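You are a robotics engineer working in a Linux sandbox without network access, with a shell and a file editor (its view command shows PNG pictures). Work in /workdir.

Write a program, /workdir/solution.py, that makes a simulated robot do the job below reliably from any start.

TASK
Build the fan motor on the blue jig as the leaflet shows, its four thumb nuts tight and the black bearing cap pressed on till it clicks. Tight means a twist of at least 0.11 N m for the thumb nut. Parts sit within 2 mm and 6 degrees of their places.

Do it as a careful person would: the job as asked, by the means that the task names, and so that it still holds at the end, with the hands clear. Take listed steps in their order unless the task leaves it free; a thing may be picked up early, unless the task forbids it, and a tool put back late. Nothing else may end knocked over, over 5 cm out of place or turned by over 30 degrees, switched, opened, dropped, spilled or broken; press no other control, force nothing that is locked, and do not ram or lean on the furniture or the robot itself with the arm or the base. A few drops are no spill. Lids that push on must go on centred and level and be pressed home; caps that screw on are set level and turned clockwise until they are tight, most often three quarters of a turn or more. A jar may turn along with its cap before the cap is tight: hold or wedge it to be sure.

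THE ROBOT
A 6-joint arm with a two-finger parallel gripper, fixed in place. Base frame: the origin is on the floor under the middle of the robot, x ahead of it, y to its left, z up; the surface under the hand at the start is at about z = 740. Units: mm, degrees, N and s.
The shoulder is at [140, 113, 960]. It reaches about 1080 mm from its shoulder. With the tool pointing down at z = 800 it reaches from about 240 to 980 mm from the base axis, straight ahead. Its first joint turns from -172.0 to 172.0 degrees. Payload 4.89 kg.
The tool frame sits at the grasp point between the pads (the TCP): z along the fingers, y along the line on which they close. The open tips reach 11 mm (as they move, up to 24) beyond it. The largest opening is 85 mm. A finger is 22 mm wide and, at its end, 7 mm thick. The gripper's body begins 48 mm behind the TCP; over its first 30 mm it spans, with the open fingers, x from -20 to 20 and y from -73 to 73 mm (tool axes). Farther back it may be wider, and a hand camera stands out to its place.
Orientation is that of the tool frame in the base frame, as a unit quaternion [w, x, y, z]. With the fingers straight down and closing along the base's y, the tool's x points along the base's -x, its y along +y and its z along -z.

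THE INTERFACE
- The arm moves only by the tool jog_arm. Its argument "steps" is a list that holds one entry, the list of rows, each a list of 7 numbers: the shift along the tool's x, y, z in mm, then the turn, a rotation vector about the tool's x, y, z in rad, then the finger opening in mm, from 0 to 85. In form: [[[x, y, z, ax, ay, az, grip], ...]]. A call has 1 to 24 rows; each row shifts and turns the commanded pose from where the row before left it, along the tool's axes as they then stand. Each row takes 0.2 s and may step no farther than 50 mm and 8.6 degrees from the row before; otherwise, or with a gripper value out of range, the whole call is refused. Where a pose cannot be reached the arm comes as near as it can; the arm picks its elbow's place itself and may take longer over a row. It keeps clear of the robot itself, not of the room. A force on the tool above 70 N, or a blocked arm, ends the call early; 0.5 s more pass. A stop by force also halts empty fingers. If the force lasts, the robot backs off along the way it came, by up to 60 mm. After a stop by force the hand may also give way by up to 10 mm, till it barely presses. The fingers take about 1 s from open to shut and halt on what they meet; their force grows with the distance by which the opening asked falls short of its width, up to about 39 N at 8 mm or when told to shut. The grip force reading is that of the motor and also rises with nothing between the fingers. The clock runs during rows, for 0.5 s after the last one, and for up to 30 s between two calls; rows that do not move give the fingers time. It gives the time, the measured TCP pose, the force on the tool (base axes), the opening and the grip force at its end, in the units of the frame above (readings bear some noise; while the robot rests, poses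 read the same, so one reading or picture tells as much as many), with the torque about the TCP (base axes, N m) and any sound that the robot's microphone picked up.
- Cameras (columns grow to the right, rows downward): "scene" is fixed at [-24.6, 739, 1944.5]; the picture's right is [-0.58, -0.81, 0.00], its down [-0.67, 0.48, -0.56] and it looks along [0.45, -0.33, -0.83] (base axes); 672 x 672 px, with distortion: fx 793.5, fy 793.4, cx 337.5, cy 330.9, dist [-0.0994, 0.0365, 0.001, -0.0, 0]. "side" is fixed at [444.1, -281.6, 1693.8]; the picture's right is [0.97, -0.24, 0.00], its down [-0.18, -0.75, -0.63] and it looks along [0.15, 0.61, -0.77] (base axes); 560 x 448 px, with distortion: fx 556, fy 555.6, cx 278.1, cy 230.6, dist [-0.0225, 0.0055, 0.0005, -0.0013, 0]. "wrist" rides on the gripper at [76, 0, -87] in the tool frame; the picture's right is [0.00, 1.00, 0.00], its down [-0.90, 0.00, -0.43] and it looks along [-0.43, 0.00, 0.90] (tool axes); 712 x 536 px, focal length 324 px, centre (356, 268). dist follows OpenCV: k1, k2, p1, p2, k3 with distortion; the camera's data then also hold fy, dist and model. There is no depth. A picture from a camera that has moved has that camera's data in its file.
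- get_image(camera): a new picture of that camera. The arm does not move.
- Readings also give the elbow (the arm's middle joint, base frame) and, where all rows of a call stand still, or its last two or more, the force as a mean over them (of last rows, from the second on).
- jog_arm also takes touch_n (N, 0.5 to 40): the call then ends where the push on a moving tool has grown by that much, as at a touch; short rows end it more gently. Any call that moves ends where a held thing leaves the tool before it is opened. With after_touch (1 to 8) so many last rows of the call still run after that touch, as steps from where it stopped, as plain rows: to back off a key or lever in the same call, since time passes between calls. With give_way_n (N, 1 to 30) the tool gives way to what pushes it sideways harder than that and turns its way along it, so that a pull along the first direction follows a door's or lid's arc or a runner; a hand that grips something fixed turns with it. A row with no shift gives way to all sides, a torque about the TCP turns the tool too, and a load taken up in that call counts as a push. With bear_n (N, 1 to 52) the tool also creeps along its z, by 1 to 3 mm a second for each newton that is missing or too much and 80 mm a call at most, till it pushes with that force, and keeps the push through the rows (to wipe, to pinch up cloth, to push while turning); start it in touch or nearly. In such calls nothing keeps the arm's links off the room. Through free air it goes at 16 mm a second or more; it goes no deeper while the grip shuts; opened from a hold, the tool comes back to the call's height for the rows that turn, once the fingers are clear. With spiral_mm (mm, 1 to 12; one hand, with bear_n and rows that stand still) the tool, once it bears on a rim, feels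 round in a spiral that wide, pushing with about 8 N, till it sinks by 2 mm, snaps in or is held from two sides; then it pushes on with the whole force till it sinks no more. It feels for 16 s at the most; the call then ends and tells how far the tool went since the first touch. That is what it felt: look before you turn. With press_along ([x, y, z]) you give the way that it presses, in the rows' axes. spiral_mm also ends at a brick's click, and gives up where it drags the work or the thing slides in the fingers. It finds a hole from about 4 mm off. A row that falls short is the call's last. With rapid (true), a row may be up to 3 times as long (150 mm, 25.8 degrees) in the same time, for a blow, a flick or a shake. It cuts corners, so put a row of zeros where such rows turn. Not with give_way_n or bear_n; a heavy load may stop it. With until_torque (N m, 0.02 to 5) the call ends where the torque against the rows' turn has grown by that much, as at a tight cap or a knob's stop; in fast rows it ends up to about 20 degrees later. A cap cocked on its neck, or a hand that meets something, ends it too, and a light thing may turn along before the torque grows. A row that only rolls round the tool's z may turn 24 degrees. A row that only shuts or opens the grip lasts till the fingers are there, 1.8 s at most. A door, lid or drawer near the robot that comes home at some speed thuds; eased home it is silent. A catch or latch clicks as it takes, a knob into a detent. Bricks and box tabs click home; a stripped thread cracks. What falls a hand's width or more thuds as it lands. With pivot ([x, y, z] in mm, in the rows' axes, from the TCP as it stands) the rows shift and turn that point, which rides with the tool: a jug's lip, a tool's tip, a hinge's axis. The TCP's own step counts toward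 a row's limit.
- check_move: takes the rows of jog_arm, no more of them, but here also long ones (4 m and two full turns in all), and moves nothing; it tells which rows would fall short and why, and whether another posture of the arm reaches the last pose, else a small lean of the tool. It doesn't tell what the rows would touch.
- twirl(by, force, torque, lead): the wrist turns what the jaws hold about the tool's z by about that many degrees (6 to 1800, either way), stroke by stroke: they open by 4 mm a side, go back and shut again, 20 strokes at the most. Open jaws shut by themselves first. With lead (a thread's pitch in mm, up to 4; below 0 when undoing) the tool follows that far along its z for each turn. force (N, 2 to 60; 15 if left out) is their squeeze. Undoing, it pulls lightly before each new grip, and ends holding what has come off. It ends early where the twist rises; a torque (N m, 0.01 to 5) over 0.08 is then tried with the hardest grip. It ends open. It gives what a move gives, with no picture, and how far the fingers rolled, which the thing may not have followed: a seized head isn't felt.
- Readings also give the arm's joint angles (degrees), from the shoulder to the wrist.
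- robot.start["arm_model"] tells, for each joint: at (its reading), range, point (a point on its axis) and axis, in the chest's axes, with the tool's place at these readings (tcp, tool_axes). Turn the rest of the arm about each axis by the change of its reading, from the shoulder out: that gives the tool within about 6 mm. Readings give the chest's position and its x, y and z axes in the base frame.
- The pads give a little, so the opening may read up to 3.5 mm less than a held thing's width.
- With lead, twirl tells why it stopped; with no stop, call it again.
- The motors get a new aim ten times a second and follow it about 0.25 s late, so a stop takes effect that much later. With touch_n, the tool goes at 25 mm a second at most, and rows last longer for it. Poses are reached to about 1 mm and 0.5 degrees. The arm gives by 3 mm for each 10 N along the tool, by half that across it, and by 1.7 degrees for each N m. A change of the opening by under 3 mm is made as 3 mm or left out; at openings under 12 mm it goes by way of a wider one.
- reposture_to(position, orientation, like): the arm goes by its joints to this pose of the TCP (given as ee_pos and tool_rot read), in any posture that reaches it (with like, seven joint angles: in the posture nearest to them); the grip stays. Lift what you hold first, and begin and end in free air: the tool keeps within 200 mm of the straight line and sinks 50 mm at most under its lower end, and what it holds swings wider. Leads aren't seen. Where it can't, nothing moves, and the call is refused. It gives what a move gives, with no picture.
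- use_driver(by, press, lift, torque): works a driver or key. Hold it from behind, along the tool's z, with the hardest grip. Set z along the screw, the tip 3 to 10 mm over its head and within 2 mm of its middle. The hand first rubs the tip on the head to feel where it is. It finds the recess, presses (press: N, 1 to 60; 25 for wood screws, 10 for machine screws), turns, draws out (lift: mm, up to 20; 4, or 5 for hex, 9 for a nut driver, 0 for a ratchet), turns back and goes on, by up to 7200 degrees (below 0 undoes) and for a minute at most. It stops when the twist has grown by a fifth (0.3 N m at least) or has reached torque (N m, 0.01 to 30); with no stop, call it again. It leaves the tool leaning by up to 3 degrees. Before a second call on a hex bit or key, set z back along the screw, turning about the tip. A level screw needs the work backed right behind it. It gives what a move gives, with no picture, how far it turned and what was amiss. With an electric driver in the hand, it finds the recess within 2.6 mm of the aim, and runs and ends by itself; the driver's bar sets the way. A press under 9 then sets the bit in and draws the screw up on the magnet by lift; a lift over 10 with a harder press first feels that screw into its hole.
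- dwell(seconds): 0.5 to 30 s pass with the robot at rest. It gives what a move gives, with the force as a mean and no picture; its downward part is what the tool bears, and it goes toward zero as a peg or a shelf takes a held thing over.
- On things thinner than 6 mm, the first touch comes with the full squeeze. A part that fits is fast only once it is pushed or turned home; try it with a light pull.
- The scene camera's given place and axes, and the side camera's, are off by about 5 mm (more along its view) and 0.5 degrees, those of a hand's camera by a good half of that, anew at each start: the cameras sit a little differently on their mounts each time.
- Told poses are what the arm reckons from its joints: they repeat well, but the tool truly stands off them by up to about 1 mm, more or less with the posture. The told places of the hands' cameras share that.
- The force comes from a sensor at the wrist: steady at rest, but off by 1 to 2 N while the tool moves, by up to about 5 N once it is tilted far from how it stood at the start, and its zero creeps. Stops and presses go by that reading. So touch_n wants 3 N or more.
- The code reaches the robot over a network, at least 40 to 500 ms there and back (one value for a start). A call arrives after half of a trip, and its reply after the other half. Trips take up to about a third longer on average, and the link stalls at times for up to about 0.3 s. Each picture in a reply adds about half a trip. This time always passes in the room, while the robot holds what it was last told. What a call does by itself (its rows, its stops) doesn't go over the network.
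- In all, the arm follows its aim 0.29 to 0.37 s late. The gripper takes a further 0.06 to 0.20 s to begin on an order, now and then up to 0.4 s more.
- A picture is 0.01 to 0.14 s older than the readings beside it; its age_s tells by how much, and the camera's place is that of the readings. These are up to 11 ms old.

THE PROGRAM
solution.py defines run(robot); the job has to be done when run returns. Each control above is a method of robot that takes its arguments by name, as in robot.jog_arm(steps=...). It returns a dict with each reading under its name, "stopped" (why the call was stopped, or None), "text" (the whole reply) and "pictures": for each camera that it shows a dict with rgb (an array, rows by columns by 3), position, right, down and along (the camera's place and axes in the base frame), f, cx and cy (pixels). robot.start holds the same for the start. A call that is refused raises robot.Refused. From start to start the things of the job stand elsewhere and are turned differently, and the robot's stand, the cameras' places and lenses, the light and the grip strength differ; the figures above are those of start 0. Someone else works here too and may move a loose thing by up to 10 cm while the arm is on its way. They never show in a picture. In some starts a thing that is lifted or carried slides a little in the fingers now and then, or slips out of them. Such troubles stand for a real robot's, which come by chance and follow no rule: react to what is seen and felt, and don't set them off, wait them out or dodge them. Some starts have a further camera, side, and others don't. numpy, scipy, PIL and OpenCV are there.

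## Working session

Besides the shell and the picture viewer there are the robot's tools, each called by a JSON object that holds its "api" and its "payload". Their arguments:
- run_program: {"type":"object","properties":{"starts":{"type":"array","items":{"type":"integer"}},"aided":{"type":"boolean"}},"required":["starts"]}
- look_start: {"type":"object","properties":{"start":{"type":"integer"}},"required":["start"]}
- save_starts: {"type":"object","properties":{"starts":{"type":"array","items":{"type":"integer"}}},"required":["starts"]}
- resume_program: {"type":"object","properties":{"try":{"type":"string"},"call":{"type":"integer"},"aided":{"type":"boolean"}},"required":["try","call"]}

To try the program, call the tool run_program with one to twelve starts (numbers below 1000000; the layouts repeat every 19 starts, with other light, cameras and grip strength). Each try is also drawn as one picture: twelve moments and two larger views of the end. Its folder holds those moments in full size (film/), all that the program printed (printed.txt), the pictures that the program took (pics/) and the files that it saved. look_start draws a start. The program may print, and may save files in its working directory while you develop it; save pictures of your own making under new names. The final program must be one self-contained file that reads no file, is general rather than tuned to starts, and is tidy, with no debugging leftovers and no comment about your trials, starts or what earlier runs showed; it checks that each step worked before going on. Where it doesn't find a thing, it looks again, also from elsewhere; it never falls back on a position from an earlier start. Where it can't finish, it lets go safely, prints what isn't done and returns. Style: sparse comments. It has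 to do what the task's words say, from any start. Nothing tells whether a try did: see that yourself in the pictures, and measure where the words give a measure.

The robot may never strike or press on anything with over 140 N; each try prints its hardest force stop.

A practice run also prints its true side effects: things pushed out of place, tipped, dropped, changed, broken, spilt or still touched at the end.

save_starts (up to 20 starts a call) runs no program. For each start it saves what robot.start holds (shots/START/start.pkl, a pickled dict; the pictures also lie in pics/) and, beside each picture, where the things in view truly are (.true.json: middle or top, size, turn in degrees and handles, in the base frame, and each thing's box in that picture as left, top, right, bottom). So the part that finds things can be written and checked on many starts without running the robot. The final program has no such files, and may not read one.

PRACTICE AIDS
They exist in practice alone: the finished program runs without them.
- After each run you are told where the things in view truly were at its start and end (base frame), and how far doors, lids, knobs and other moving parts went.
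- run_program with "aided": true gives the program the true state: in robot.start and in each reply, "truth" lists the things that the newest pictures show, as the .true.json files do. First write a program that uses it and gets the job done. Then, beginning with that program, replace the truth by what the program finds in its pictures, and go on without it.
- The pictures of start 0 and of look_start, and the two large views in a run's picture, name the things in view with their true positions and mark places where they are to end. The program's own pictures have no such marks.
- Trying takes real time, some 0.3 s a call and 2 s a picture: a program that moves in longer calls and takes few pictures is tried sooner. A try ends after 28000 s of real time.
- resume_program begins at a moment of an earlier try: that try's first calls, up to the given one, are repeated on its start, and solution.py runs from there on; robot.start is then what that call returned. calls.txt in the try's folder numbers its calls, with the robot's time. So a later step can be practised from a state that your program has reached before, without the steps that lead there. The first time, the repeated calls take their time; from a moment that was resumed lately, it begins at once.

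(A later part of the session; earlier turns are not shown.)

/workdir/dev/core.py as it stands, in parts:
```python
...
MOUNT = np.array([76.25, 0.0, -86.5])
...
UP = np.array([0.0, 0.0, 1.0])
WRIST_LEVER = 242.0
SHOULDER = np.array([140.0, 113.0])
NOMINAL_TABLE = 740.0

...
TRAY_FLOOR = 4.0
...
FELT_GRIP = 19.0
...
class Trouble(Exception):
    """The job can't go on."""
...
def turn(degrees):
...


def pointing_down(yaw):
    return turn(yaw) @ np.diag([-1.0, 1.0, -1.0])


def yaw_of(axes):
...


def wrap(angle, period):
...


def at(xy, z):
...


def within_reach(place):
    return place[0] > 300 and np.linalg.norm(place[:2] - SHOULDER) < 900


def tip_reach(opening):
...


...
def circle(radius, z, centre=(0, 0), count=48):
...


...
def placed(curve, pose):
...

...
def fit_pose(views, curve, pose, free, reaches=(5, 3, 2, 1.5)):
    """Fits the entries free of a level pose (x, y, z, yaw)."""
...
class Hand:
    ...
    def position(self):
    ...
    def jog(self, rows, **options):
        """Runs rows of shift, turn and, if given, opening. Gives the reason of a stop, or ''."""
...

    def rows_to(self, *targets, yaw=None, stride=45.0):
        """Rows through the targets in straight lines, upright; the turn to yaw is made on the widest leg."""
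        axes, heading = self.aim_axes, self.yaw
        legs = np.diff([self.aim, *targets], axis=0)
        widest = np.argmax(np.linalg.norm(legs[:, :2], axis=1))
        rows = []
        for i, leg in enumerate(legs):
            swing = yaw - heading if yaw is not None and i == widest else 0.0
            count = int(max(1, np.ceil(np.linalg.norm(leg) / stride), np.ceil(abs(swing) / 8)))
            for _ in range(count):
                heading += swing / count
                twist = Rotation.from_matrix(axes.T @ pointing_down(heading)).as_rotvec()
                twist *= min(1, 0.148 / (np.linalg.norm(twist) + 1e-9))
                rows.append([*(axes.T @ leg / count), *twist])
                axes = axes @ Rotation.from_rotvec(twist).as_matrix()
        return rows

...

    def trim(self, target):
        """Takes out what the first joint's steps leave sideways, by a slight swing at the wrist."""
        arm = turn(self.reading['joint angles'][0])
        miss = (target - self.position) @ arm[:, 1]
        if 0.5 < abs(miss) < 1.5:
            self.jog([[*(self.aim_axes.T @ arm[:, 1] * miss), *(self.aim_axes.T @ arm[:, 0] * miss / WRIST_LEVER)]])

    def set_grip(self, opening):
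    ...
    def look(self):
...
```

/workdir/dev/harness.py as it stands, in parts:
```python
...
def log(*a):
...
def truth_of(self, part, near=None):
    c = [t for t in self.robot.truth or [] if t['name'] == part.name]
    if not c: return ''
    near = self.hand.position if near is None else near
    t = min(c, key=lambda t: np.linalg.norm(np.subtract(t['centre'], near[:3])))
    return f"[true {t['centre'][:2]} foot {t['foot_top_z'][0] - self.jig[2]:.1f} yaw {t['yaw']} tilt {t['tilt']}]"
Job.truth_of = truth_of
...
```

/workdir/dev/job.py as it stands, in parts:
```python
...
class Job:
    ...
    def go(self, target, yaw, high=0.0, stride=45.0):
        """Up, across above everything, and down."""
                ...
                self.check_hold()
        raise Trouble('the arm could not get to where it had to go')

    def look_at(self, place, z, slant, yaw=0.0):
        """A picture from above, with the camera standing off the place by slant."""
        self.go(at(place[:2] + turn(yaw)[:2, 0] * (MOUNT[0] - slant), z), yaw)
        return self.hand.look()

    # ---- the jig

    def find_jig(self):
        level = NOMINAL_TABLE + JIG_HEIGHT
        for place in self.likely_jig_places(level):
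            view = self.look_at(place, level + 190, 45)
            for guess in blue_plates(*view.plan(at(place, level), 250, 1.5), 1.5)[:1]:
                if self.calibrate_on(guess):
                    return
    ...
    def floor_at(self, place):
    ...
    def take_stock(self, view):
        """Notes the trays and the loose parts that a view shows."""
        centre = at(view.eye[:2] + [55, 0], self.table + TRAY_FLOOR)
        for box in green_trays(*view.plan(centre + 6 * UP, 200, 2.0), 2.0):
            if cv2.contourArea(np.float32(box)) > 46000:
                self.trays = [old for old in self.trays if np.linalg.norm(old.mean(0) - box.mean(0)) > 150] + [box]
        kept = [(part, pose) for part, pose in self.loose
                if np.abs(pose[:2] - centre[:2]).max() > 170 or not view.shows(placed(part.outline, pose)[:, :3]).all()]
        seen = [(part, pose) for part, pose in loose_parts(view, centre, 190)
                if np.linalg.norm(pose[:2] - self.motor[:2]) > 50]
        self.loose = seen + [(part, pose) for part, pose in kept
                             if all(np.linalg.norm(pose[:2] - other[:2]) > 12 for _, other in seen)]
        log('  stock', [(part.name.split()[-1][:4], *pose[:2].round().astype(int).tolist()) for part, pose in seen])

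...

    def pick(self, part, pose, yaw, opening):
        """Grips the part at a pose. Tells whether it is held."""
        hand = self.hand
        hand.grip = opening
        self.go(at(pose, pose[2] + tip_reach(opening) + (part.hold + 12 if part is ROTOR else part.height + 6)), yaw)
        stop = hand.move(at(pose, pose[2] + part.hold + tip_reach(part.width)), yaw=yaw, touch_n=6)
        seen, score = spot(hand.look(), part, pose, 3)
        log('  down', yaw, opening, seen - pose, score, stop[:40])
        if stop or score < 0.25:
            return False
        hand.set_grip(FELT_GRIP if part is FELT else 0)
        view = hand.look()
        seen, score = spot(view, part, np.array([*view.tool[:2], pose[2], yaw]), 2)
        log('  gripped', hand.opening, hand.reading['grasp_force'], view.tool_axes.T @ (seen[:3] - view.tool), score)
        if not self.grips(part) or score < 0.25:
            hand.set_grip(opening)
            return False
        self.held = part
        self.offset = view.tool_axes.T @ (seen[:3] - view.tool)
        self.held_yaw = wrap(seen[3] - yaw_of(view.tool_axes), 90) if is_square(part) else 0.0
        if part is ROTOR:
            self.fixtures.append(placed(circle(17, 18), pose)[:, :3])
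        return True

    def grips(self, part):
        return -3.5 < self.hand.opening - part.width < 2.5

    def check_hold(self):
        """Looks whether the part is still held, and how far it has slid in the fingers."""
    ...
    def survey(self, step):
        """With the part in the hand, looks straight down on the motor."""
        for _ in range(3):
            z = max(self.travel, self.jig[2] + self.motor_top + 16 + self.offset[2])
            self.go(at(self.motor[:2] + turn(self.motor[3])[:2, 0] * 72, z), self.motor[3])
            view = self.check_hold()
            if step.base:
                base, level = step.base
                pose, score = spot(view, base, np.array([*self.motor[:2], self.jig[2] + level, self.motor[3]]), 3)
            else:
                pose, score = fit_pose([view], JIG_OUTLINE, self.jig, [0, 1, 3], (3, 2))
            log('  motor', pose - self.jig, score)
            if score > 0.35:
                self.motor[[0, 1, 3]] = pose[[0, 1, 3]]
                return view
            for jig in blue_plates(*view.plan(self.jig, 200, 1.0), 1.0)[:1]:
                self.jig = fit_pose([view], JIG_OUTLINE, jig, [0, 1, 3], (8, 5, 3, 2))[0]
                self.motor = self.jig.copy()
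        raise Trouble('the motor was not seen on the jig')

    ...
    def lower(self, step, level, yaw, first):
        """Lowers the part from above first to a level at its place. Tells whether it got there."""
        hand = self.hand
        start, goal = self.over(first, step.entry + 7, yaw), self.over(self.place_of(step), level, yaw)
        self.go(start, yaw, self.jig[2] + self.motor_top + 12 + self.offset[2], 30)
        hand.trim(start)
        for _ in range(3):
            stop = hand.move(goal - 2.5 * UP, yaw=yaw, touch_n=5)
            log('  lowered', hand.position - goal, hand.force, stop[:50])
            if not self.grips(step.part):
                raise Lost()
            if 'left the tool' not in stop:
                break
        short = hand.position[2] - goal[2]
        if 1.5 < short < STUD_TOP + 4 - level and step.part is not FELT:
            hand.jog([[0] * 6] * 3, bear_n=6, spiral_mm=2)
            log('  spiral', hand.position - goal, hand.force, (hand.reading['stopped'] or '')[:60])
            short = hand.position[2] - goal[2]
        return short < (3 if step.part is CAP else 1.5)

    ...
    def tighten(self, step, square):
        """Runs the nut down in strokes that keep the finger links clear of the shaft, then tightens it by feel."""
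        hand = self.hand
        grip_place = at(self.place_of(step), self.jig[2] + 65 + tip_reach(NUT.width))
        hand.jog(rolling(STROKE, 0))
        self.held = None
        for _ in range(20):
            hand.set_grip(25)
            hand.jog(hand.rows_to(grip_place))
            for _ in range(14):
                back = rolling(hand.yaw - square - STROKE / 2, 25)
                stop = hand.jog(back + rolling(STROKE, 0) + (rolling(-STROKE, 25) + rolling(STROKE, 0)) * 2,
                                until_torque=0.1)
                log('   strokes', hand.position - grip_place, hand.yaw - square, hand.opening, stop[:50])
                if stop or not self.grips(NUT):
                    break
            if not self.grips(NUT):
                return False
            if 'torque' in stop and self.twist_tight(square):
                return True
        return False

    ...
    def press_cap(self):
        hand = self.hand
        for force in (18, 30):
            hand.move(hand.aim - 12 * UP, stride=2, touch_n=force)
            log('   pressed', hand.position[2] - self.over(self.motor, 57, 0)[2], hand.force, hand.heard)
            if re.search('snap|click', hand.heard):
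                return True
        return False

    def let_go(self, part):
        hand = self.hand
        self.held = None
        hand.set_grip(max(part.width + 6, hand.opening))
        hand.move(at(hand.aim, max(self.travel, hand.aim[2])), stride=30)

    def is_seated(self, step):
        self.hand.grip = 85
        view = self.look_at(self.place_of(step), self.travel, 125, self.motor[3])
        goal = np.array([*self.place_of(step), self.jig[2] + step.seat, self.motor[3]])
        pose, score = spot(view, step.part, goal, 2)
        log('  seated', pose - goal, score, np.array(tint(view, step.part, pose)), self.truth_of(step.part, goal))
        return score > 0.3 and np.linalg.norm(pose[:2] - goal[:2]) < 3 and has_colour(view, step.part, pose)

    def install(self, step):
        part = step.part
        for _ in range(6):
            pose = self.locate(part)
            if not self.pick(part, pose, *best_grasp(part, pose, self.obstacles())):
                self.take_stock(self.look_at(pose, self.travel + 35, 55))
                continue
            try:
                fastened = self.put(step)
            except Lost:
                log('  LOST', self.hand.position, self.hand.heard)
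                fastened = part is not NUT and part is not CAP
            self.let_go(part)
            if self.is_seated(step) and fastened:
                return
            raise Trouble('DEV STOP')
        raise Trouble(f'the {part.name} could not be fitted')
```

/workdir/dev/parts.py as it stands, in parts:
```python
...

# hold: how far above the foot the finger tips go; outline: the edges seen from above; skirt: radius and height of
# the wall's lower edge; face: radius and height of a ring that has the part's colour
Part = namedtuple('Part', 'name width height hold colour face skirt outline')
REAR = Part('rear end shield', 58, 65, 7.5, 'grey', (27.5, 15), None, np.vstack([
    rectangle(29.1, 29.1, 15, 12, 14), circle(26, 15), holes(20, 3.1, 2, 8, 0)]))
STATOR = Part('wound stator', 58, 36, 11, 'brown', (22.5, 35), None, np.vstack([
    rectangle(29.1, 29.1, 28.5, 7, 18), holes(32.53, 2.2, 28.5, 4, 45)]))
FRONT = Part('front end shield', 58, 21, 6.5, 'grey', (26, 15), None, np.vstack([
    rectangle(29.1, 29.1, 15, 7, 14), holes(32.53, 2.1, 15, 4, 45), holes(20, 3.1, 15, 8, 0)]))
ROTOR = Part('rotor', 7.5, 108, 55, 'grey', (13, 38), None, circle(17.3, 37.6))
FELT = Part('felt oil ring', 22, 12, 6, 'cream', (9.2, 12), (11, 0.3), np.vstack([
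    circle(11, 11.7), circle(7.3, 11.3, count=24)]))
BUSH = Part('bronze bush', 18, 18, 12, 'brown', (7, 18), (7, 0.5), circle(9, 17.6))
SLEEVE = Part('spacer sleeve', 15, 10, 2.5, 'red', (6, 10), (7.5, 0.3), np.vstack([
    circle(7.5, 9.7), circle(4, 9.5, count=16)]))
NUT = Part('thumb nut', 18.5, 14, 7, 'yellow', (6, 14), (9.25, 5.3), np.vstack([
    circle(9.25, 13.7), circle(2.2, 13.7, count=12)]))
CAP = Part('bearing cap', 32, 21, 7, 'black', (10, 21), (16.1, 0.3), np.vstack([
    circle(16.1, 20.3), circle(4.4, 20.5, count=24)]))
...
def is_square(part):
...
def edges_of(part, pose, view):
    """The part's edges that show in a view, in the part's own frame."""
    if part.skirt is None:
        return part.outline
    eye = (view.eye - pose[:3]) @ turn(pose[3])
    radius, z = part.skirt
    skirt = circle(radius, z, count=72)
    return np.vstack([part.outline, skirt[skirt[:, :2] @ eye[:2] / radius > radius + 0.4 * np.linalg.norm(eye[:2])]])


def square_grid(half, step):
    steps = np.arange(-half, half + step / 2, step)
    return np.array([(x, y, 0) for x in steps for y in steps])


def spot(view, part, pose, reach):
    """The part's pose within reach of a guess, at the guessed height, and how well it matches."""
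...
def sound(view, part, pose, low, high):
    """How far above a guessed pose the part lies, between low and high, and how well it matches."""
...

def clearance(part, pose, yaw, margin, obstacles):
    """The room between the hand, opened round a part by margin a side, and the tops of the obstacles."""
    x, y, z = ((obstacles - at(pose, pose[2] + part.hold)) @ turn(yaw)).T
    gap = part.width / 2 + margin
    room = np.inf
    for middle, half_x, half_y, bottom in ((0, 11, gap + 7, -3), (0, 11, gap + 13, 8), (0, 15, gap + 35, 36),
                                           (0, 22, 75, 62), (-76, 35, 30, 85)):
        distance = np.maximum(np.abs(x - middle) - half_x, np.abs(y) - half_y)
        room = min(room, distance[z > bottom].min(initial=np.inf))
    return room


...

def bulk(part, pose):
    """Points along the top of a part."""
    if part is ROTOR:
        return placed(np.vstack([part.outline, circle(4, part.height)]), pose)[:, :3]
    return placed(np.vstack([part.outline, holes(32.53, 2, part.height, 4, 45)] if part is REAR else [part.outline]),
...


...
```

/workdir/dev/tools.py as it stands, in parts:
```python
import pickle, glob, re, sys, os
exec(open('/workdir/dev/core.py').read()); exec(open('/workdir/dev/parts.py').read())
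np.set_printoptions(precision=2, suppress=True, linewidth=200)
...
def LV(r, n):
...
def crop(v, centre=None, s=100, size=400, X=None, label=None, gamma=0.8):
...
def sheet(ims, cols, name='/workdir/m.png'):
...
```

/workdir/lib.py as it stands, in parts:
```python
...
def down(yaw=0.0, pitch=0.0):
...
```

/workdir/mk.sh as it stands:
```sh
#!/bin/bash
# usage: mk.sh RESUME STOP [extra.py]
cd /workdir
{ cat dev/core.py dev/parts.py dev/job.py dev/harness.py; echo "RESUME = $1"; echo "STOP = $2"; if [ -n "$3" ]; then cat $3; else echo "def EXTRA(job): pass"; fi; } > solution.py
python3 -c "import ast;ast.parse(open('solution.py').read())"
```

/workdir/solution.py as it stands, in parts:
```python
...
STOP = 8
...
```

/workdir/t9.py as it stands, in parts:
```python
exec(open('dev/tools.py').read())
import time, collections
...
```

```bash
cd /workdir; cp -r dev dev_019; python3 - <<'E'
import re
def sub(f, a, b, n=1):
    s = open(f).read(); assert s.count(a) >= 1, (f, a); assert n == 0 or s.count(a) == n, (f, a, s.count(a)); open(f, 'w').write(s.replace(a, b))
c, p, j = 'dev/core.py', 'dev/parts.py', 'dev/job.py'
sub(c, "SHOULDER = np.array([140.0, 113.0])\n", "FIRST_JOINT = np.array([60.0, 0.0, 960.0])\n")
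sub(c, '''def pointing_down(yaw):
    return turn(yaw) @ np.diag([-1.0, 1.0, -1.0])
''', '''def attitude(yaw, lean=0.0):
    """The tool's axes with the fingers down, their tips swung away from the camera's side by lean."""
    c, s = np.cos(np.radians(lean)), np.sin(np.radians(lean))
    return turn(yaw) @ np.array([[-c, 0, s], [0, 1, 0], [-s, 0, -c]])
''')
sub(c, '''def within_reach(place):
    return place[0] > 300 and np.linalg.norm(place[:2] - SHOULDER) < 900
''', '''def in_work_area(place):
    return place[0] > 300 and np.linalg.norm(place[:2] - FIRST_JOINT[:2]) < 1100


def reaches(target, axes):
    """Whether the arm gets to a pose with its elbow still a little bent."""
    wrist = target - WRIST_LEVER * axes[:, 2] - FIRST_JOINT
    radius = np.linalg.norm(wrist[:2])
    pitch = np.arctan2(axes[:2, 2] @ wrist[:2] / radius, -axes[2, 2])
    return np.hypot(np.sqrt(radius ** 2 - 134 ** 2) - 100 * np.cos(pitch), wrist[2] - 100 * np.sin(pitch)) < 812


def drawn_in(target, axes):
    """The target, brought nearer to the first joint as far as the arm needs it."""
    inward = at(FIRST_JOINT - target, 0) / np.linalg.norm((FIRST_JOINT - target)[:2])
    return next((target + way * inward for way in range(0, 400, 2) if reaches(target + way * inward, axes)), target)
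''')
s = open(c).read()
a = s.index("    def rows_to("); b = s.index("    def trim(")
s = s[:a] + '''    def rows_to(self, *targets, yaw, lean=0.0, stride=45.0):
        """Rows through the targets in straight lines; the turn to yaw and lean is made on the widest leg."""
        axes = self.aim_axes
        angles = np.array([self.yaw, -np.degrees(np.arcsin(axes[2, 0]))])
        legs = np.diff([self.aim, *targets], axis=0)
        widest = np.argmax(np.linalg.norm(legs[:, :2], axis=1))
        rows = []
        for i, leg in enumerate(legs):
            swing = ([yaw, lean] - angles) * (i == widest)
            count = int(max(1, np.ceil(np.linalg.norm(leg) / stride), np.ceil(np.linalg.norm(swing) / 8)))
            for _ in range(count):
                angles += swing / count
                twist = Rotation.from_matrix(axes.T @ attitude(*angles)).as_rotvec()
                twist *= min(1, 0.148 / (np.linalg.norm(twist) + 1e-9))
                rows.append([*(axes.T @ leg / count), *twist])
                axes = axes @ Rotation.from_rotvec(twist).as_matrix()
        return rows

    def move(self, *targets, yaw, lean=0.0, stride=45.0, **options):
        return self.jog(self.rows_to(*targets, yaw=yaw, lean=lean, stride=stride), **options)

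    def rise(self, height, stride=45.0, **options):
        """Straight up, or down if height is negative, without turning."""
        count = int(max(1, np.ceil(abs(height) / stride)))
        return self.jog([[*(self.aim_axes[2] * height / count), 0, 0, 0]] * count, **options)

''' + s[b:]
open(c, 'w').write(s)
sub(c, "if 0.5 < abs(miss) < 1.5", "if 0.4 < abs(miss) < 1.5")

sub(p, "skirt: radius and height of\n# the wall's lower edge;", "skirts: radius and height of\n# the walls' lower edges;")
sub(p, "colour face skirt outline", "colour face skirts outline")
sub(p, "(27.5, 15), None,", "(27.5, 15), [],"); sub(p, "(22.5, 35), None,", "(22.5, 35), [],"); sub(p, "(26, 15), None,", "(26, 15), [],"); sub(p, "(13, 38), None,", "(13, 38), [],")
sub(p, "(11, 0.3), np", "[(11, 0.3)], np"); sub(p, "(7.5, 0.3), np", "[(7.5, 0.3)], np"); sub(p, "(9.25, 5.3), np", "[(9.25, 5.3)], np"); sub(p, "(16.1, 0.3), np", "[(16.1, 0.3)], np")
sub(p, "(7, 0.5), circle(9, 17.6))", "[(7, 0.5), (9, 15.2)], np.vstack([\n    circle(9, 17.6), circle(4.4, 17.5, count=20)]))")
s = open(p).read()
a = s.index("    if part.skirt is None"); b = s.index("def square_grid")
s = s[:a] + '''    eye = ((view.eye - pose[:3]) @ turn(pose[3]))[:2]
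    curves = [part.outline]
    for radius, z in part.skirts:
        skirt = circle(radius, z, count=72)
        curves.append(skirt[skirt[:, :2] @ eye / radius > radius + 0.4 * np.linalg.norm(eye)])
    return np.vstack(curves)


''' + s[b:]
a = s.index("def clearance("); b = s.index("def bulk(")
s = s[:a] + '''def grip_place(part, pose, yaw, lean):
    """Where the tool stands to grip a part."""
    height = max(part.hold, 2.5 + 11 * np.sin(np.radians(lean))) + 6
    return at(pose, pose[2] + height) - attitude(yaw, lean)[:, 2] * (tip_reach(part.width) - 6)


def clearance(part, pose, yaw, lean, margin, obstacles):
    """The room between the hand, opened round a part by margin a side, and the tops of the obstacles."""
    x, y, z = ((obstacles - grip_place(part, pose, yaw, lean)) @ attitude(yaw, lean)).T
    gap = part.width / 2 + margin
    room = np.inf
    for middle, half_x, half_y, bottom in ((0, 11, gap + 7, -3), (0, 11, gap + 13, 8), (0, 15, gap + 35, 36),
                                           (0, 22, 75, 62), (76, 35, 30, 85)):
        distance = np.maximum(np.abs(x - middle) - half_x, np.abs(y) - half_y)
        room = min(room, distance[tip_reach(part.width) - z > bottom].min(initial=np.inf))
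    return room


def least_lean(part, pose, yaw):
    return next((lean for lean in range(0, 46, 3)
                 if reaches(grip_place(part, pose, yaw, lean) + 60 * UP, attitude(yaw, lean))), None)


def best_grasp(part, pose, obstacles):
    """The yaw, lean and opening with which the hand reaches the part and has most room."""
    yaws = wrap(pose[3], 90) + np.array([0, -90, 90]) if is_square(part) else np.arange(-90, 91, 7.5)
    ways = [(yaw, least_lean(part, pose, yaw)) for yaw in yaws if abs(yaw) <= 100]
    grasps = [(min(clearance(part, pose, yaw, lean, margin, obstacles), margin - 1, 6) - abs(yaw) / 200 - lean / 10,
               yaw, lean, margin) for yaw, lean in ways if lean is not None for margin in (7, 5, 3.5, 2.5)]
    if not grasps:
        raise Trouble(f'the {part.name} lies out of reach')
    _, yaw, lean, margin = max(grasps)
    return yaw, lean, part.width + 2 * margin


''' + s[b:]
open(p, 'w').write(s)

sub(j, "within_reach(", "in_work_area(", 0)
sub(j, "pointing_down(yaw)", "attitude(yaw)")
s = open(j).read()
a = s.index("    def go("); b = s.index("    # ---- the jig")
s = s[:a] + '''    def go(self, target, yaw, lean=0.0, high=0.0, stride=45.0):
        """Up, across above everything, and down."""
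        hand = self.hand
        for _ in range(5):
            level = max(self.travel, high, target[2])
            path = [target]
            if np.linalg.norm(target[:2] - hand.aim[:2]) > 3:
                path[:0] = [drawn_in(at(hand.aim, level), hand.aim_axes)] * int(hand.position[2] < level - 3)
                path[-1:-1] = [drawn_in(at(target, level), attitude(yaw, lean))] * int(target[2] < level - 3)
            stop = hand.move(*path, yaw=yaw, lean=lean, stride=stride)
            if not stop and np.linalg.norm(hand.position - target) < 5:
                return
            log('  go stop', stop[:70], hand.position - target)
            if self.held:
                self.check_hold()
        raise Trouble('the arm could not get to where it had to go')

    def look_at(self, place, z, slant, yaw=0.0):
        """A picture from above, with the camera standing off the place by slant, or by more if it lies far out."""
        def stand():
            return at(place[:2] + turn(yaw)[:2, 0] * (MOUNT[0] - slant), z)

        if np.linalg.norm(drawn_in(stand(), attitude(yaw)) - stand()) > 40:
            yaw = np.degrees(np.arctan2(place[1], place[0] - FIRST_JOINT[0]))
        self.go(drawn_in(stand(), attitude(yaw)), yaw)
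        return self.hand.look()

''' + s[b:]
a = s.index("    def pick("); b = s.index("    def grips(")
s = s[:a] + '''    def pick(self, part, pose, yaw, lean, opening):
        """Grips the part at a pose and lifts it a little. Tells whether it is held."""
        hand = self.hand
        hand.grip = opening
        target = grip_place(part, pose, yaw, lean)
        self.go(target + UP * (12 if part is ROTOR else part.height + 6 - part.hold + lean / 4), yaw, lean)
        stop = hand.move(target, yaw=yaw, lean=lean, touch_n=6)
        seen, score = spot(hand.look(), part, pose, 3)
        log('  down', yaw, lean, opening, seen - pose, score, stop[:40])
        if stop or score < 0.25:
            return False
        hand.set_grip(FELT_GRIP if part is FELT else 0)
        view = hand.look()
        between = view.tool + view.tool_axes[:, 2] * (tip_reach(part.width) - 6)
        seen, score = spot(view, part, np.array([*between[:2], pose[2], yaw]), 2)
        log('  gripped', hand.opening, hand.reading['grasp_force'], view.tool_axes.T @ (seen[:3] - view.tool), score)
        if not self.grips(part) or score < 0.25:
            hand.set_grip(opening)
            return False
        self.held = part
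        self.offset = view.tool_axes.T @ (seen[:3] - view.tool)
        self.held_yaw = wrap(seen[3] - yaw_of(view.tool_axes), 90) if is_square(part) else 0.0
        if part is ROTOR:
            self.fixtures.append(placed(circle(17, 18), pose)[:, :3])
        return True

    def free_place(self, part, near, yaw, lean):
        """A pose on a tray with room for the part and the hand, where the upright hand can take it."""
        obstacles = self.obstacles()
        places = []
        for shift in square_grid(240, 12):
            xy = near[:2] + shift[:2]
            pose = np.array([*xy, self.floor_at(xy), yaw])
            if reaches(at(xy, self.travel), attitude(0)) and np.linalg.norm(xy - self.motor[:2]) > 130:
                room = np.abs((obstacles - pose[:3]) @ turn(yaw))[:, :2].max(1).min() - part.width / 2
                room = min(room, clearance(part, pose, yaw, lean, 5, obstacles), 14)
                places.append((room + 10 * (pose[2] > self.table) - np.linalg.norm(shift) / 50, *pose))
        return np.array(max(places)[1:])

    def bring_near(self, part, pose, yaw, lean):
        """Sets a part that only the leaning hand could reach down nearer."""
        place = self.free_place(part, pose, yaw, lean)
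        self.go(place[:3] + 45 * UP - attitude(yaw, lean) @ self.offset, yaw, lean)
        self.check_hold()
        goal = place[:3] - attitude(yaw, lean) @ self.offset
        stop = self.hand.move(goal - 2 * UP, yaw=yaw, lean=lean, touch_n=5)
        log('  set down', place, self.hand.position - goal, stop[:40], self.truth_of(part))
        self.let_go(part)
        self.loose.append((part, place))

''' + s[b:]
open(j, 'w').write(s)
sub(j, "centre = at(view.eye[:2] + [55, 0], self.table + TRAY_FLOOR)", "centre = at(view.eye - 60 * view.tool_axes[:, 0], self.table + TRAY_FLOOR)")
sub(j, "self.go(start, yaw, self.jig[2] + self.motor_top + 12 + self.offset[2], 30)", "self.go(start, yaw, high=self.jig[2] + self.motor_top + 12 + self.offset[2], stride=30)")
sub(j, "stop = hand.move(goal - 2.5 * UP, yaw=yaw, touch_n=5)", "stop = hand.rise(goal[2] - 2.5 - hand.aim[2], touch_n=5)")
sub(j, "self.go(at(self.motor[:2] + turn(self.motor[3])[:2, 0] * 72, z), self.motor[3])", "self.go(drawn_in(at(self.motor[:2] + turn(self.motor[3])[:2, 0] * 72, z), attitude(0)), self.motor[3])")
sub(j, "grip_place = at(", "station = at("); sub(j, "hand.jog(hand.rows_to(grip_place))", "hand.move(station, yaw=hand.yaw)"); sub(j, "hand.position - grip_place", "hand.position - station")
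sub(j, "hand.move(hand.aim - 12 * UP, stride=2, touch_n=force)", "hand.rise(-12, stride=2, touch_n=force)")
sub(j, "hand.move(at(hand.aim, max(self.travel, hand.aim[2])), stride=30)", "hand.rise(max(self.travel - hand.aim[2], 0), stride=30)")
sub(j, '''            if not self.pick(part, pose, *best_grasp(part, pose, self.obstacles())):
                self.take_stock(self.look_at(pose, self.travel + 35, 55))
                continue
            try:
''', '''            yaw, lean, opening = best_grasp(part, pose, self.obstacles())
            if not self.pick(part, pose, yaw, lean, opening):
                self.take_stock(self.look_at(pose, self.travel + 35, 55))
                continue
            try:
                if lean:
                    self.bring_near(part, pose, yaw, lean)
                    continue
''')
E
grep -n "pointing_down\|hand.move(" dev/job.py dev/parts.py dev/core.py
cat > t10.py <<'E'
exec(open('dev/tools.py').read())
for r,n in (('019s10',64),('019s11',63),('019s12',62)):
    v=LV(r,n)
    t=[t for t in v.truth if t['name']=='bronze bush']
    t=min(t,key=lambda t:abs(t['centre'][0]-670)+abs(t['centre'][1]-260)*0.1-t['foot_top_z'][0])
    pose=np.array([*t['centre'][:2],t['foot_top_z'][0],0])
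    q,s=spot(v,BUSH,pose,2); print(q-pose,s)
for r,ns in (('019s10',(50,53,55)),('019s11',(50,53,55)),('019s12',(49,52,54))):
  for n in ns:
    v=LV(r,n)
    t=[t for t in v.truth if t['name']=='bronze bush']
    t=min(t,key=lambda t:np.linalg.norm(np.subtract(t['centre'][:2],v.tool[:2]))+(v.tool[2]>850)*(t['centre'][1]*-2))
    pose=np.array([*t['centre'][:2],t['foot_top_z'][0],0])
    q,s=spot(v,BUSH,pose,2); print(r,n,q-pose,s, sound(v,BUSH,pose,-15,4))
print(attitude(0), attitude(30,20))
for r in (880,900,912,916,934,954,986):
  for yaw in (0,-12):
    pose=np.array([60+r*np.cos(.67),r*np.sin(.67),744,yaw]); print(r,yaw,least_lean(FRONT,pose,yaw),least_lean(FRONT,pose,yaw+90))
E
python3 t10.py
```

```text
dev/job.py:39:            stop = hand.move(*path, yaw=yaw, lean=lean, stride=stride)
dev/job.py:161:        stop = hand.move(target, yaw=yaw, lean=lean, touch_n=6)
dev/job.py:200:        stop = self.hand.move(goal - 2 * UP, yaw=yaw, lean=lean, touch_n=5)
dev/job.py:301:            hand.move(station, yaw=hand.yaw)
[-0.95  0.43  0.    0.  ] 0.7950406627537204
[-3.05 -0.54  0.    0.  ] 0.6199373673881554
[-2.58  0.45  0.    0.  ] 0.7691462761761073
019s10 50 [0.23 0.3  0.   0.  ] 0.8588238517220718 (np.float64(-3.75), np.float64(0.8970788488405781))
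019s10 53 [0.27 0.17 0.   0.  ] 0.5344002956967044 (np.float64(-0.25), np.float64(0.5713717480657207))
019s10 55 [ 0.23 -0.08  0.    0.  ] 0.4038129875894801 (np.float64(-0.25), np.float64(0.4410819172625469))
019s11 50 [-0.49  0.01  0.    0.  ] 0.8023362783618054 (np.float64(-8.75), np.float64(0.7811260923574058))
019s11 53 [-0.91  0.21  0.    0.  ] 0.583593257809166 (np.float64(-1.75), np.float64(0.6037726974303379))
019s11 55 [-0.77  0.56  0.    0.  ] 0.4579990866750291 (np.float64(-0.25), np.float64(0.4442414089940632))
019s12 49 [-0.67  0.49  0.    0.  ] 0.9202968980007544 (np.float64(-11.75), np.float64(0.890465832698893))
019s12 52 [-0.39  0.71  0.    0.  ] 0.5479835466839138 (np.float64(-1.0), np.float64(0.4792077969663284))
019s12 54 [-0.4  0.5  0.   0. ] 0.4333744971614188 (np.float64(-1.0), np.float64(0.4316492702849108))
[[-1.  0.  0.]
 [ 0.  1.  0.]
 [ 0.  0. -1.]] [[-0.81 -0.5   0.3 ]
 [-0.47  0.87  0.17]
 [-0.34  0.   -0.94]]
880 0 0 0
880 -12 0 0
900 0 0 0
900 -12 0 0
912 0 0 0
912 -12 0 0
916 0 3 3
916 -12 3 3
934 0 6 9
934 -12 9 6
954 0 12 15
954 -12 15 12
986 0 24 30
986 -12 30 24
```

```bash
cd /workdir; cat > t10.py <<'E'
exec(open('dev/tools.py').read())
ims=[]
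for r,n in (('019s10',53),('019s11',57),('019s12',52)):
    v=LV(r,n)
    t=[t for t in v.truth if t['name']=='bronze bush']
    t=min(t,key=lambda t:np.linalg.norm(np.subtract(t['centre'],v.tool)))
    pose=np.array([*t['centre'][:2],t['foot_top_z'][0],0])
    pose=fit_pose([v],circle(9,17.6),pose,[0,1],(3,2))[0]
    ims.append(crop(v,pose[:3]+[0,0,10],40,400))
    ims.append(crop(v,pose[:3]+[0,0,10],40,400,X=placed(edges_of(BUSH,pose,v),pose)))
sheet(ims[0::2]+ims[1::2],3)
E
python3 t10.py
```

```text
(no output)
```

View /workdir/m.png

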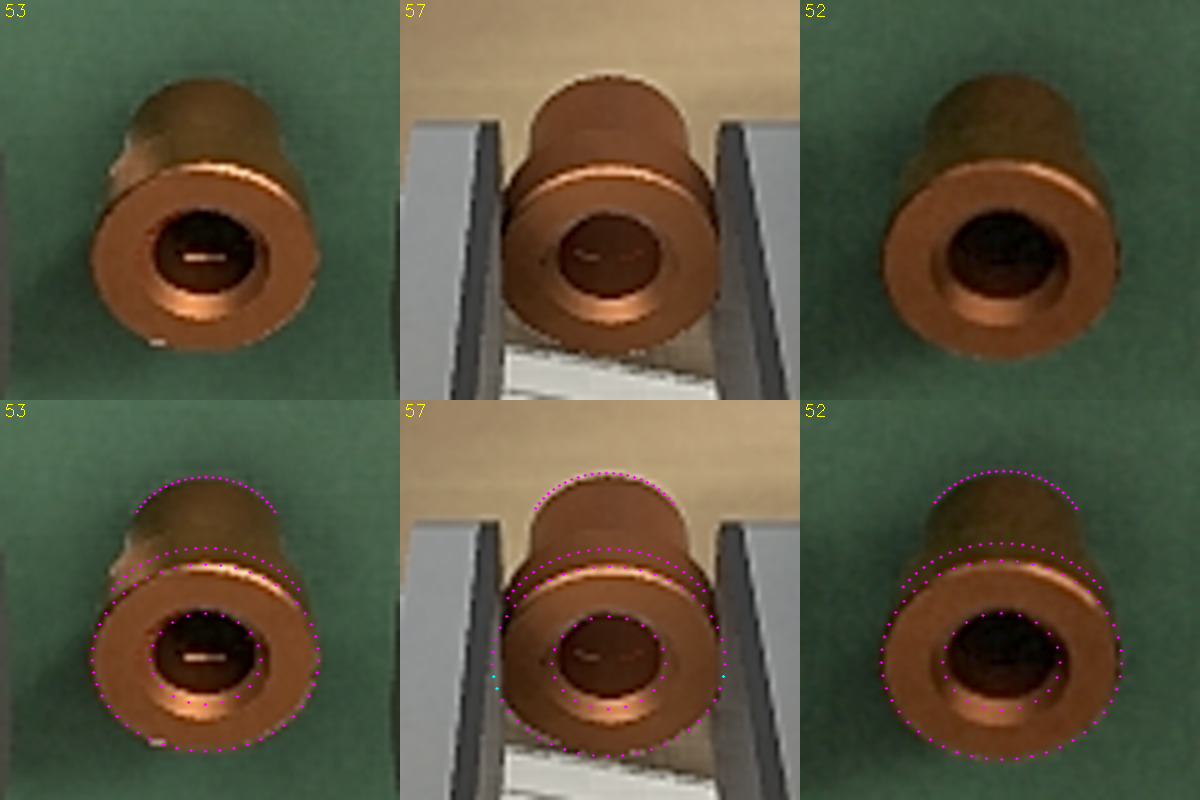

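```bash
cd /workdir; python3 - <<'E'
def sub(f, a, b, n=1):
    s = open(f).read(); assert s.count(a) >= 1, (f, a); assert n == 0 or s.count(a) == n, (f, a, s.count(a)); open(f, 'w').write(s.replace(a, b))
c, p, j = 'dev/core.py', 'dev/parts.py', 'dev/job.py'
sub(p, "[(7, 0.5), (9, 15.2)], np.vstack([\n    circle(9, 17.6), circle(4.4, 17.5, count=20)]))", "[(7, 0.5)], np.vstack([\n    circle(9, 17.6), circle(4.1, 16.3, count=20)]))")
sub(j, "np.linalg.norm(pose[:2] - goal[:2]) < 3 and", "np.linalg.norm(pose[:2] - goal[:2]) < 4.5 and")
sub(j, '''            if self.is_seated(step) and fastened:
                return
            raise Trouble('DEV STOP')''', '''            seated = self.is_seated(step)
            if not seated: log('  NOT SEATED')
            if fastened:
                return
            raise Trouble('DEV STOP')''')
sub(j, "fastened = part is not NUT and part is not CAP", "fastened = False")
E
cat > t10.py <<'E'
exec(open('dev/tools.py').read())
for r,n in (('019s10',64),('019s11',63),('019s12',62)):
    v=LV(r,n)
    t=[t for t in v.truth if t['name']=='bronze bush']
    t=min(t,key=lambda t:abs(t['centre'][0]-670)+abs(t['centre'][1]-260)*0.1-t['foot_top_z'][0])
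    pose=np.array([*t['centre'][:2],t['foot_top_z'][0],0])
    q,s=spot(v,BUSH,pose,2); print(q-pose,s)
for r,ns in (('019s10',(50,53,55,57)),('019s11',(50,53,55,57)),('019s12',(49,52,54,56))):
  for n in ns:
    v=LV(r,n)
    t=[t for t in v.truth if t['name']=='bronze bush']
    t=min(t,key=lambda t:np.linalg.norm(np.subtract(t['centre'][:2],v.tool[:2]))+(v.tool[2]>850)*(t['centre'][1]*-2))
    pose=np.array([*t['centre'][:2],t['foot_top_z'][0],0])
    q,s=spot(v,BUSH,pose,2); print(r,n,q-pose,s, sound(v,BUSH,q,-15,4))
E
python3 t10.py; ./mk.sh None 99
```

```text
[0.64 0.38 0.   0.  ] 0.6799578699854263
[-0.33 -0.57  0.    0.  ] 0.5679949552305281
[-1.03  0.42  0.    0.  ] 0.6596222860536533
019s10 50 [0.19 0.16 0.   0.  ] 0.8594048288292866 (np.float64(-6.25), np.float64(0.8806180155892813))
019s10 53 [0.33 0.12 0.   0.  ] 0.8001724781905518 (np.float64(-0.25), np.float64(0.8113814633257274))
019s10 55 [ 0.29 -0.16  0.    0.  ] 0.6466167977649101 (np.float64(-0.25), np.float64(0.6628960378853859))
019s10 57 [0.43 0.13 0.   0.  ] 0.7407497129326162 (np.float64(-0.5), np.float64(0.7623914291590072))
019s11 50 [-0.47 -0.05  0.    0.  ] 0.8109566561091208 (np.float64(-4.0), np.float64(0.8234574052458838))
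019s11 53 [-0.83  0.17  0.    0.  ] 0.8064026311382697 (np.float64(-0.25), np.float64(0.8135411614338193))
019s11 55 [-0.64  0.46  0.    0.  ] 0.689234822963406 (np.float64(0.0), np.float64(0.689234822963406))
019s11 57 [-0.61 -0.49  0.    0.  ] 0.7645788772683005 (np.float64(-0.5), np.float64(0.8224701503994738))
019s12 49 [-0.67  0.43  0.    0.  ] 0.9232584668195133 (np.float64(-2.25), np.float64(0.9252400650072952))
019s12 52 [-0.32  0.62  0.    0.  ] 0.7636934629951336 (np.float64(-0.25), np.float64(0.7789603955842501))
019s12 54 [-0.24  0.37  0.    0.  ] 0.6322537937612417 (np.float64(-0.25), np.float64(0.6537207860296327))
019s12 56 [-0.2   1.24  0.    0.  ] 0.7460742994445178 (np.float64(-0.25), np.float64(0.7658342655261248))
```

{"api": "run_program", "payload": {"starts": [5,0,13,7], "aided": true}}

```text
start 5: the program ran to its end; ended at 635 s after 283 calls; force stops 0; side effects: none; picture: runs/020_start5/film.png
truly, at the start (base frame, mm): motor jig middle [820.0, 315.0, 752.0], turned -90.0 degrees; rear end shield middle [730.0, 513.0, 776.0], turned -86.0 degrees; wound stator middle [837.0, 519.0, 762.0], turned -86.0 degrees; rotor middle [856.0, 70.0, 798.0], turned -90.0 degrees; spacer sleeve middle [856.0, 132.0, 749.0], turned -90.0 degrees; front end shield middle [831.0, 615.0, 754.0], turned -86.0 degrees; felt oil ring middle [700.0, 631.0, 750.0], turned -86.0 degrees; bronze bush middle [790.0, 132.0, 753.0], turned -90.0 degrees; felt oil ring middle [747.0, 586.0, 750.0], turned -86.0 degrees; bronze bush middle [790.0, 70.0, 753.0], turned -90.0 degrees; bearing cap middle [856.0, 8.0, 754.0], turned -90.0 degrees; thumb nut middle [724.0, 132.0, 751.0], turned -90.0 degrees; thumb nut middle [724.0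, 70.0, 751.0], turned -90.0 degrees; thumb nut middle [724.0, 8.0, 751.0], turned -90.0 degrees; thumb nut middle [790.0, 8.0, 751.0], turned -90.0 degrees
truly, at the end (base frame, mm): motor jig middle [820.0, 315.0, 752.0], turned -90.0 degrees; rear end shield middle [820.0, 315.0, 790.0], turned -90.0 degrees; wound stator middle [820.0, 314.0, 790.0], turned -90.0 degrees; rotor middle [820.0, 314.0, 815.0], turned -91.0 degrees; front end shield middle [820.0, 314.0, 810.0], turned -90.0 degrees; felt oil ring middle [700.0, 631.0, 750.0], turned -86.0 degrees; bronze bush middle [790.0, 70.0, 753.0], turned -90.0 degrees; bearing cap middle [856.0, 8.0, 754.0], turned -90.0 degrees; thumb nut middle [843.0, 292.0, 822.0], turned -132.0 degrees; thumb nut middle [797.0, 338.0, 822.0], turned -136.0 degrees; thumb nut middle [797.0, 292.0, 822.0], turned -35.0 degrees; thumb nut middle [843.0, 338.0, 822.0], turned -64.0 degrees; rotor tray middle [790.0, 70.0, 751.0], turned -90.0 degrees; motor casting tray middle [780.0, 564.0, 746.0], turned -86.0 degrees; motor leaflet middle [1098.0, 284.0, 873.0], turned -102.0 degrees
FAIL 10 Trouble('DEV STOP')

start 0: the program ran to its end; ended at 472 s after 192 calls; force stops 0; side effects: none; picture: runs/020_start0/film.png
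truly, at the start (base frame, mm): motor jig middle [670.0, 365.0, 752.0], turned -90.0 degrees; rear end shield middle [568.0, 571.0, 776.0], turned -95.0 degrees; wound stator middle [676.0, 561.0, 762.0], turned -95.0 degrees; rotor middle [706.0, 120.0, 798.0], turned -90.0 degrees; spacer sleeve middle [706.0, 182.0, 749.0], turned -90.0 degrees; front end shield middle [685.0, 656.0, 754.0], turned -95.0 degrees; felt oil ring middle [558.0, 693.0, 750.0], turned -95.0 degrees; bronze bush middle [640.0, 182.0, 753.0], turned -90.0 degrees; felt oil ring middle [597.0, 641.0, 750.0], turned -95.0 degrees; bronze bush middle [640.0, 120.0, 753.0], turned -90.0 degrees; bearing cap middle [706.0, 58.0, 754.0], turned -90.0 degrees; thumb nut middle [574.0, 182.0, 751.0], turned -90.0 degrees; thumb nut middle [574.0, 120.0, 751.0], turned -90.0 degrees; thumb nut middle [574.0, 58.0, 751.0], turned -90.0 degrees; thumb nut middle [640.0, 58.0, 751.0], turned -90.0 degrees; rotor tray middle [640.0, 120.0, 751.0], turned -90.0 degrees
truly, at the end (base frame, mm): motor jig middle [668.0, 365.0, 752.0], turned -90.0 degrees; rear end shield middle [669.0, 365.0, 790.0], turned -91.0 degrees; wound stator middle [668.0, 365.0, 790.0], turned -91.0 degrees; rotor middle [669.0, 366.0, 815.0], turned -63.0 degrees; front end shield middle [668.0, 365.0, 810.0], turned -91.0 degrees; felt oil ring middle [558.0, 693.0, 750.0], turned -95.0 degrees; bronze bush middle [640.0, 120.0, 753.0], turned -90.0 degrees; bearing cap middle [706.0, 58.0, 754.0], turned -90.0 degrees; thumb nut middle [691.0, 342.0, 822.0], turned -119.0 degrees; thumb nut middle [574.0, 120.0, 751.0], turned -90.0 degrees; thumb nut middle [574.0, 58.0, 751.0], turned -90.0 degrees; thumb nut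 middle [640.0, 58.0, 751.0], turned -90.0 degrees; rotor tray middle [640.0, 120.0, 751.0], turned -90.0 degrees; motor leaflet middle [948.0, 393.0, 873.0], turned -78.0 degrees; motor casting tray middle [627.0, 614.0, 746.0], turned -95.0 degrees
FAIL 7 Trouble('DEV STOP')

start 13: the program ran to its end; ended at 129 s after 91 calls; force stops 0; side effects: none; picture: runs/020_start13/film.png
truly, at the start (base frame, mm): motor jig middle [820.0, 315.0, 752.0], turned -90.0 degrees; rear end shield middle [732.0, 494.0, 776.0], turned -85.0 degrees; wound stator middle [840.0, 504.0, 762.0], turned -85.0 degrees; rotor middle [856.0, 70.0, 798.0], turned -90.0 degrees; spacer sleeve middle [856.0, 132.0, 749.0], turned -90.0 degrees; front end shield middle [831.0, 600.0, 754.0], turned -85.0 degrees; felt oil ring middle [700.0, 612.0, 750.0], turned -85.0 degrees; bronze bush middle [790.0, 132.0, 753.0], turned -90.0 degrees; felt oil ring middle [748.0, 568.0, 750.0], turned -85.0 degrees; bronze bush middle [790.0, 70.0, 753.0], turned -90.0 degrees; bearing cap middle [856.0, 8.0, 754.0], turned -90.0 degrees; thumb nut middle [724.0, 132.0, 751.0], turned -90.0 degrees; thumb nut middle [724.0, 70.0, 751.0], turned -90.0 degrees; thumb nut middle [724.0, 8.0, 751.0], turned -90.0 degrees; thumb nut middle [790.0, 8.0, 751.0], turned -90.0 degrees; rotor tray middle [790.0, 70.0, 751.0], turned -90.0 degrees
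truly, at the end (base frame, mm): motor jig middle [820.0, 315.0, 752.0], turned -90.0 degrees; rear end shield middle [820.0, 315.0, 790.0], turned -90.0 degrees; wound stator middle [811.0, 488.0, 762.0], turned -88.0 degrees; rotor middle [856.0, 70.0, 798.0], turned -90.0 degrees; spacer sleeve middle [856.0, 132.0, 749.0], turned -90.0 degrees; front end shield middle [831.0, 599.0, 754.0], turned -85.0 degrees; felt oil ring middle [700.0, 612.0, 750.0], turned -85.0 degrees; bronze bush middle [820.0, 314.0, 770.0], turned -90.0 degrees; felt oil ring middle [820.0, 314.0, 767.0], turned -83.0 degrees; bronze bush middle [790.0, 70.0, 753.0], turned -90.0 degrees; bearing cap middle [856.0, 8.0, 754.0], turned -90.0 degrees; thumb nut middle [724.0, 132.0, 751.0], turned -90.0 degrees; thumb nut middle [724.0, 70.0, 751.0], turned -90.0 degrees; thumb nut middle [724.0, 8.0, 751.0], turned -90.0 degrees; thumb nut middle [790.0, 8.0, 751.0], turned -90.0 degrees; motor casting tray middle [782.0, 547.0, 746.0], turned -85.0 degrees
FAIL 3 Trouble('DEV STOP')

start 7: the program ran to its end; ended at 319 s after 150 calls; force stops 0; side effects: mo spacer is still touched; picture: runs/020_start7/film.png
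truly, at the start (base frame, mm): motor jig middle [820.0, 215.0, 752.0], turned -90.0 degrees; rear end shield middle [739.0, 406.0, 776.0], turned -82.0 degrees; wound stator middle [846.0, 421.0, 762.0], turned -82.0 degrees; rotor middle [856.0, -30.0, 798.0], turned -90.0 degrees; spacer sleeve middle [856.0, 32.0, 749.0], turned -90.0 degrees; front end shield middle [833.0, 516.0, 754.0], turned -82.0 degrees; felt oil ring middle [701.0, 522.0, 750.0], turned -82.0 degrees; bronze bush middle [790.0, 32.0, 753.0], turned -90.0 degrees; felt oil ring middle [751.0, 481.0, 750.0], turned -82.0 degrees; bronze bush middle [790.0, -30.0, 753.0], turned -90.0 degrees; bearing cap middle [856.0, -92.0, 754.0], turned -90.0 degrees; thumb nut middle [724.0, 32.0, 751.0], turned -90.0 degrees; thumb nut middle [724.0, -30.0, 751.0], turned -90.0 degrees; thumb nut middle [724.0, -92.0, 751.0], turned -90.0 degrees; thumb nut middle [790.0, -92.0, 751.0], turned -90.0 degrees
truly, at the end (base frame, mm): motor jig middle [820.0, 215.0, 752.0], turned -90.0 degrees; rear end shield middle [820.0, 215.0, 790.0], turned -90.0 degrees; wound stator middle [821.0, 215.0, 790.0], turned -90.0 degrees; rotor middle [821.0, 215.0, 815.0], turned -63.0 degrees; spacer sleeve middle [819.0, 216.0, 874.0], turned -89.0 degrees; front end shield middle [833.0, 516.0, 754.0], turned -82.0 degrees; felt oil ring middle [701.0, 522.0, 750.0], turned -82.0 degrees; bronze bush middle [790.0, -30.0, 753.0], turned -90.0 degrees; bearing cap middle [856.0, -92.0, 754.0], turned -90.0 degrees; thumb nut middle [724.0, 32.0, 751.0], turned -90.0 degrees; thumb nut middle [724.0, -30.0, 751.0], turned -90.0 degrees; thumb nut middle [724.0, -92.0, 751.0], turned -90.0 degrees; thumb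 nut middle [790.0, -92.0, 751.0], turned -90.0 degrees; motor leaflet middle [1094.0, 244.0, 873.0], turned -88.0 degrees; rotor tray middle [790.0, -30.0, 751.0], turned -90.0 degrees; motor casting tray middle [786.0, 461.0, 746.0], turned -82.0 degrees
FAIL 5 Trouble('the spacer sleeve would not go into its place')
```

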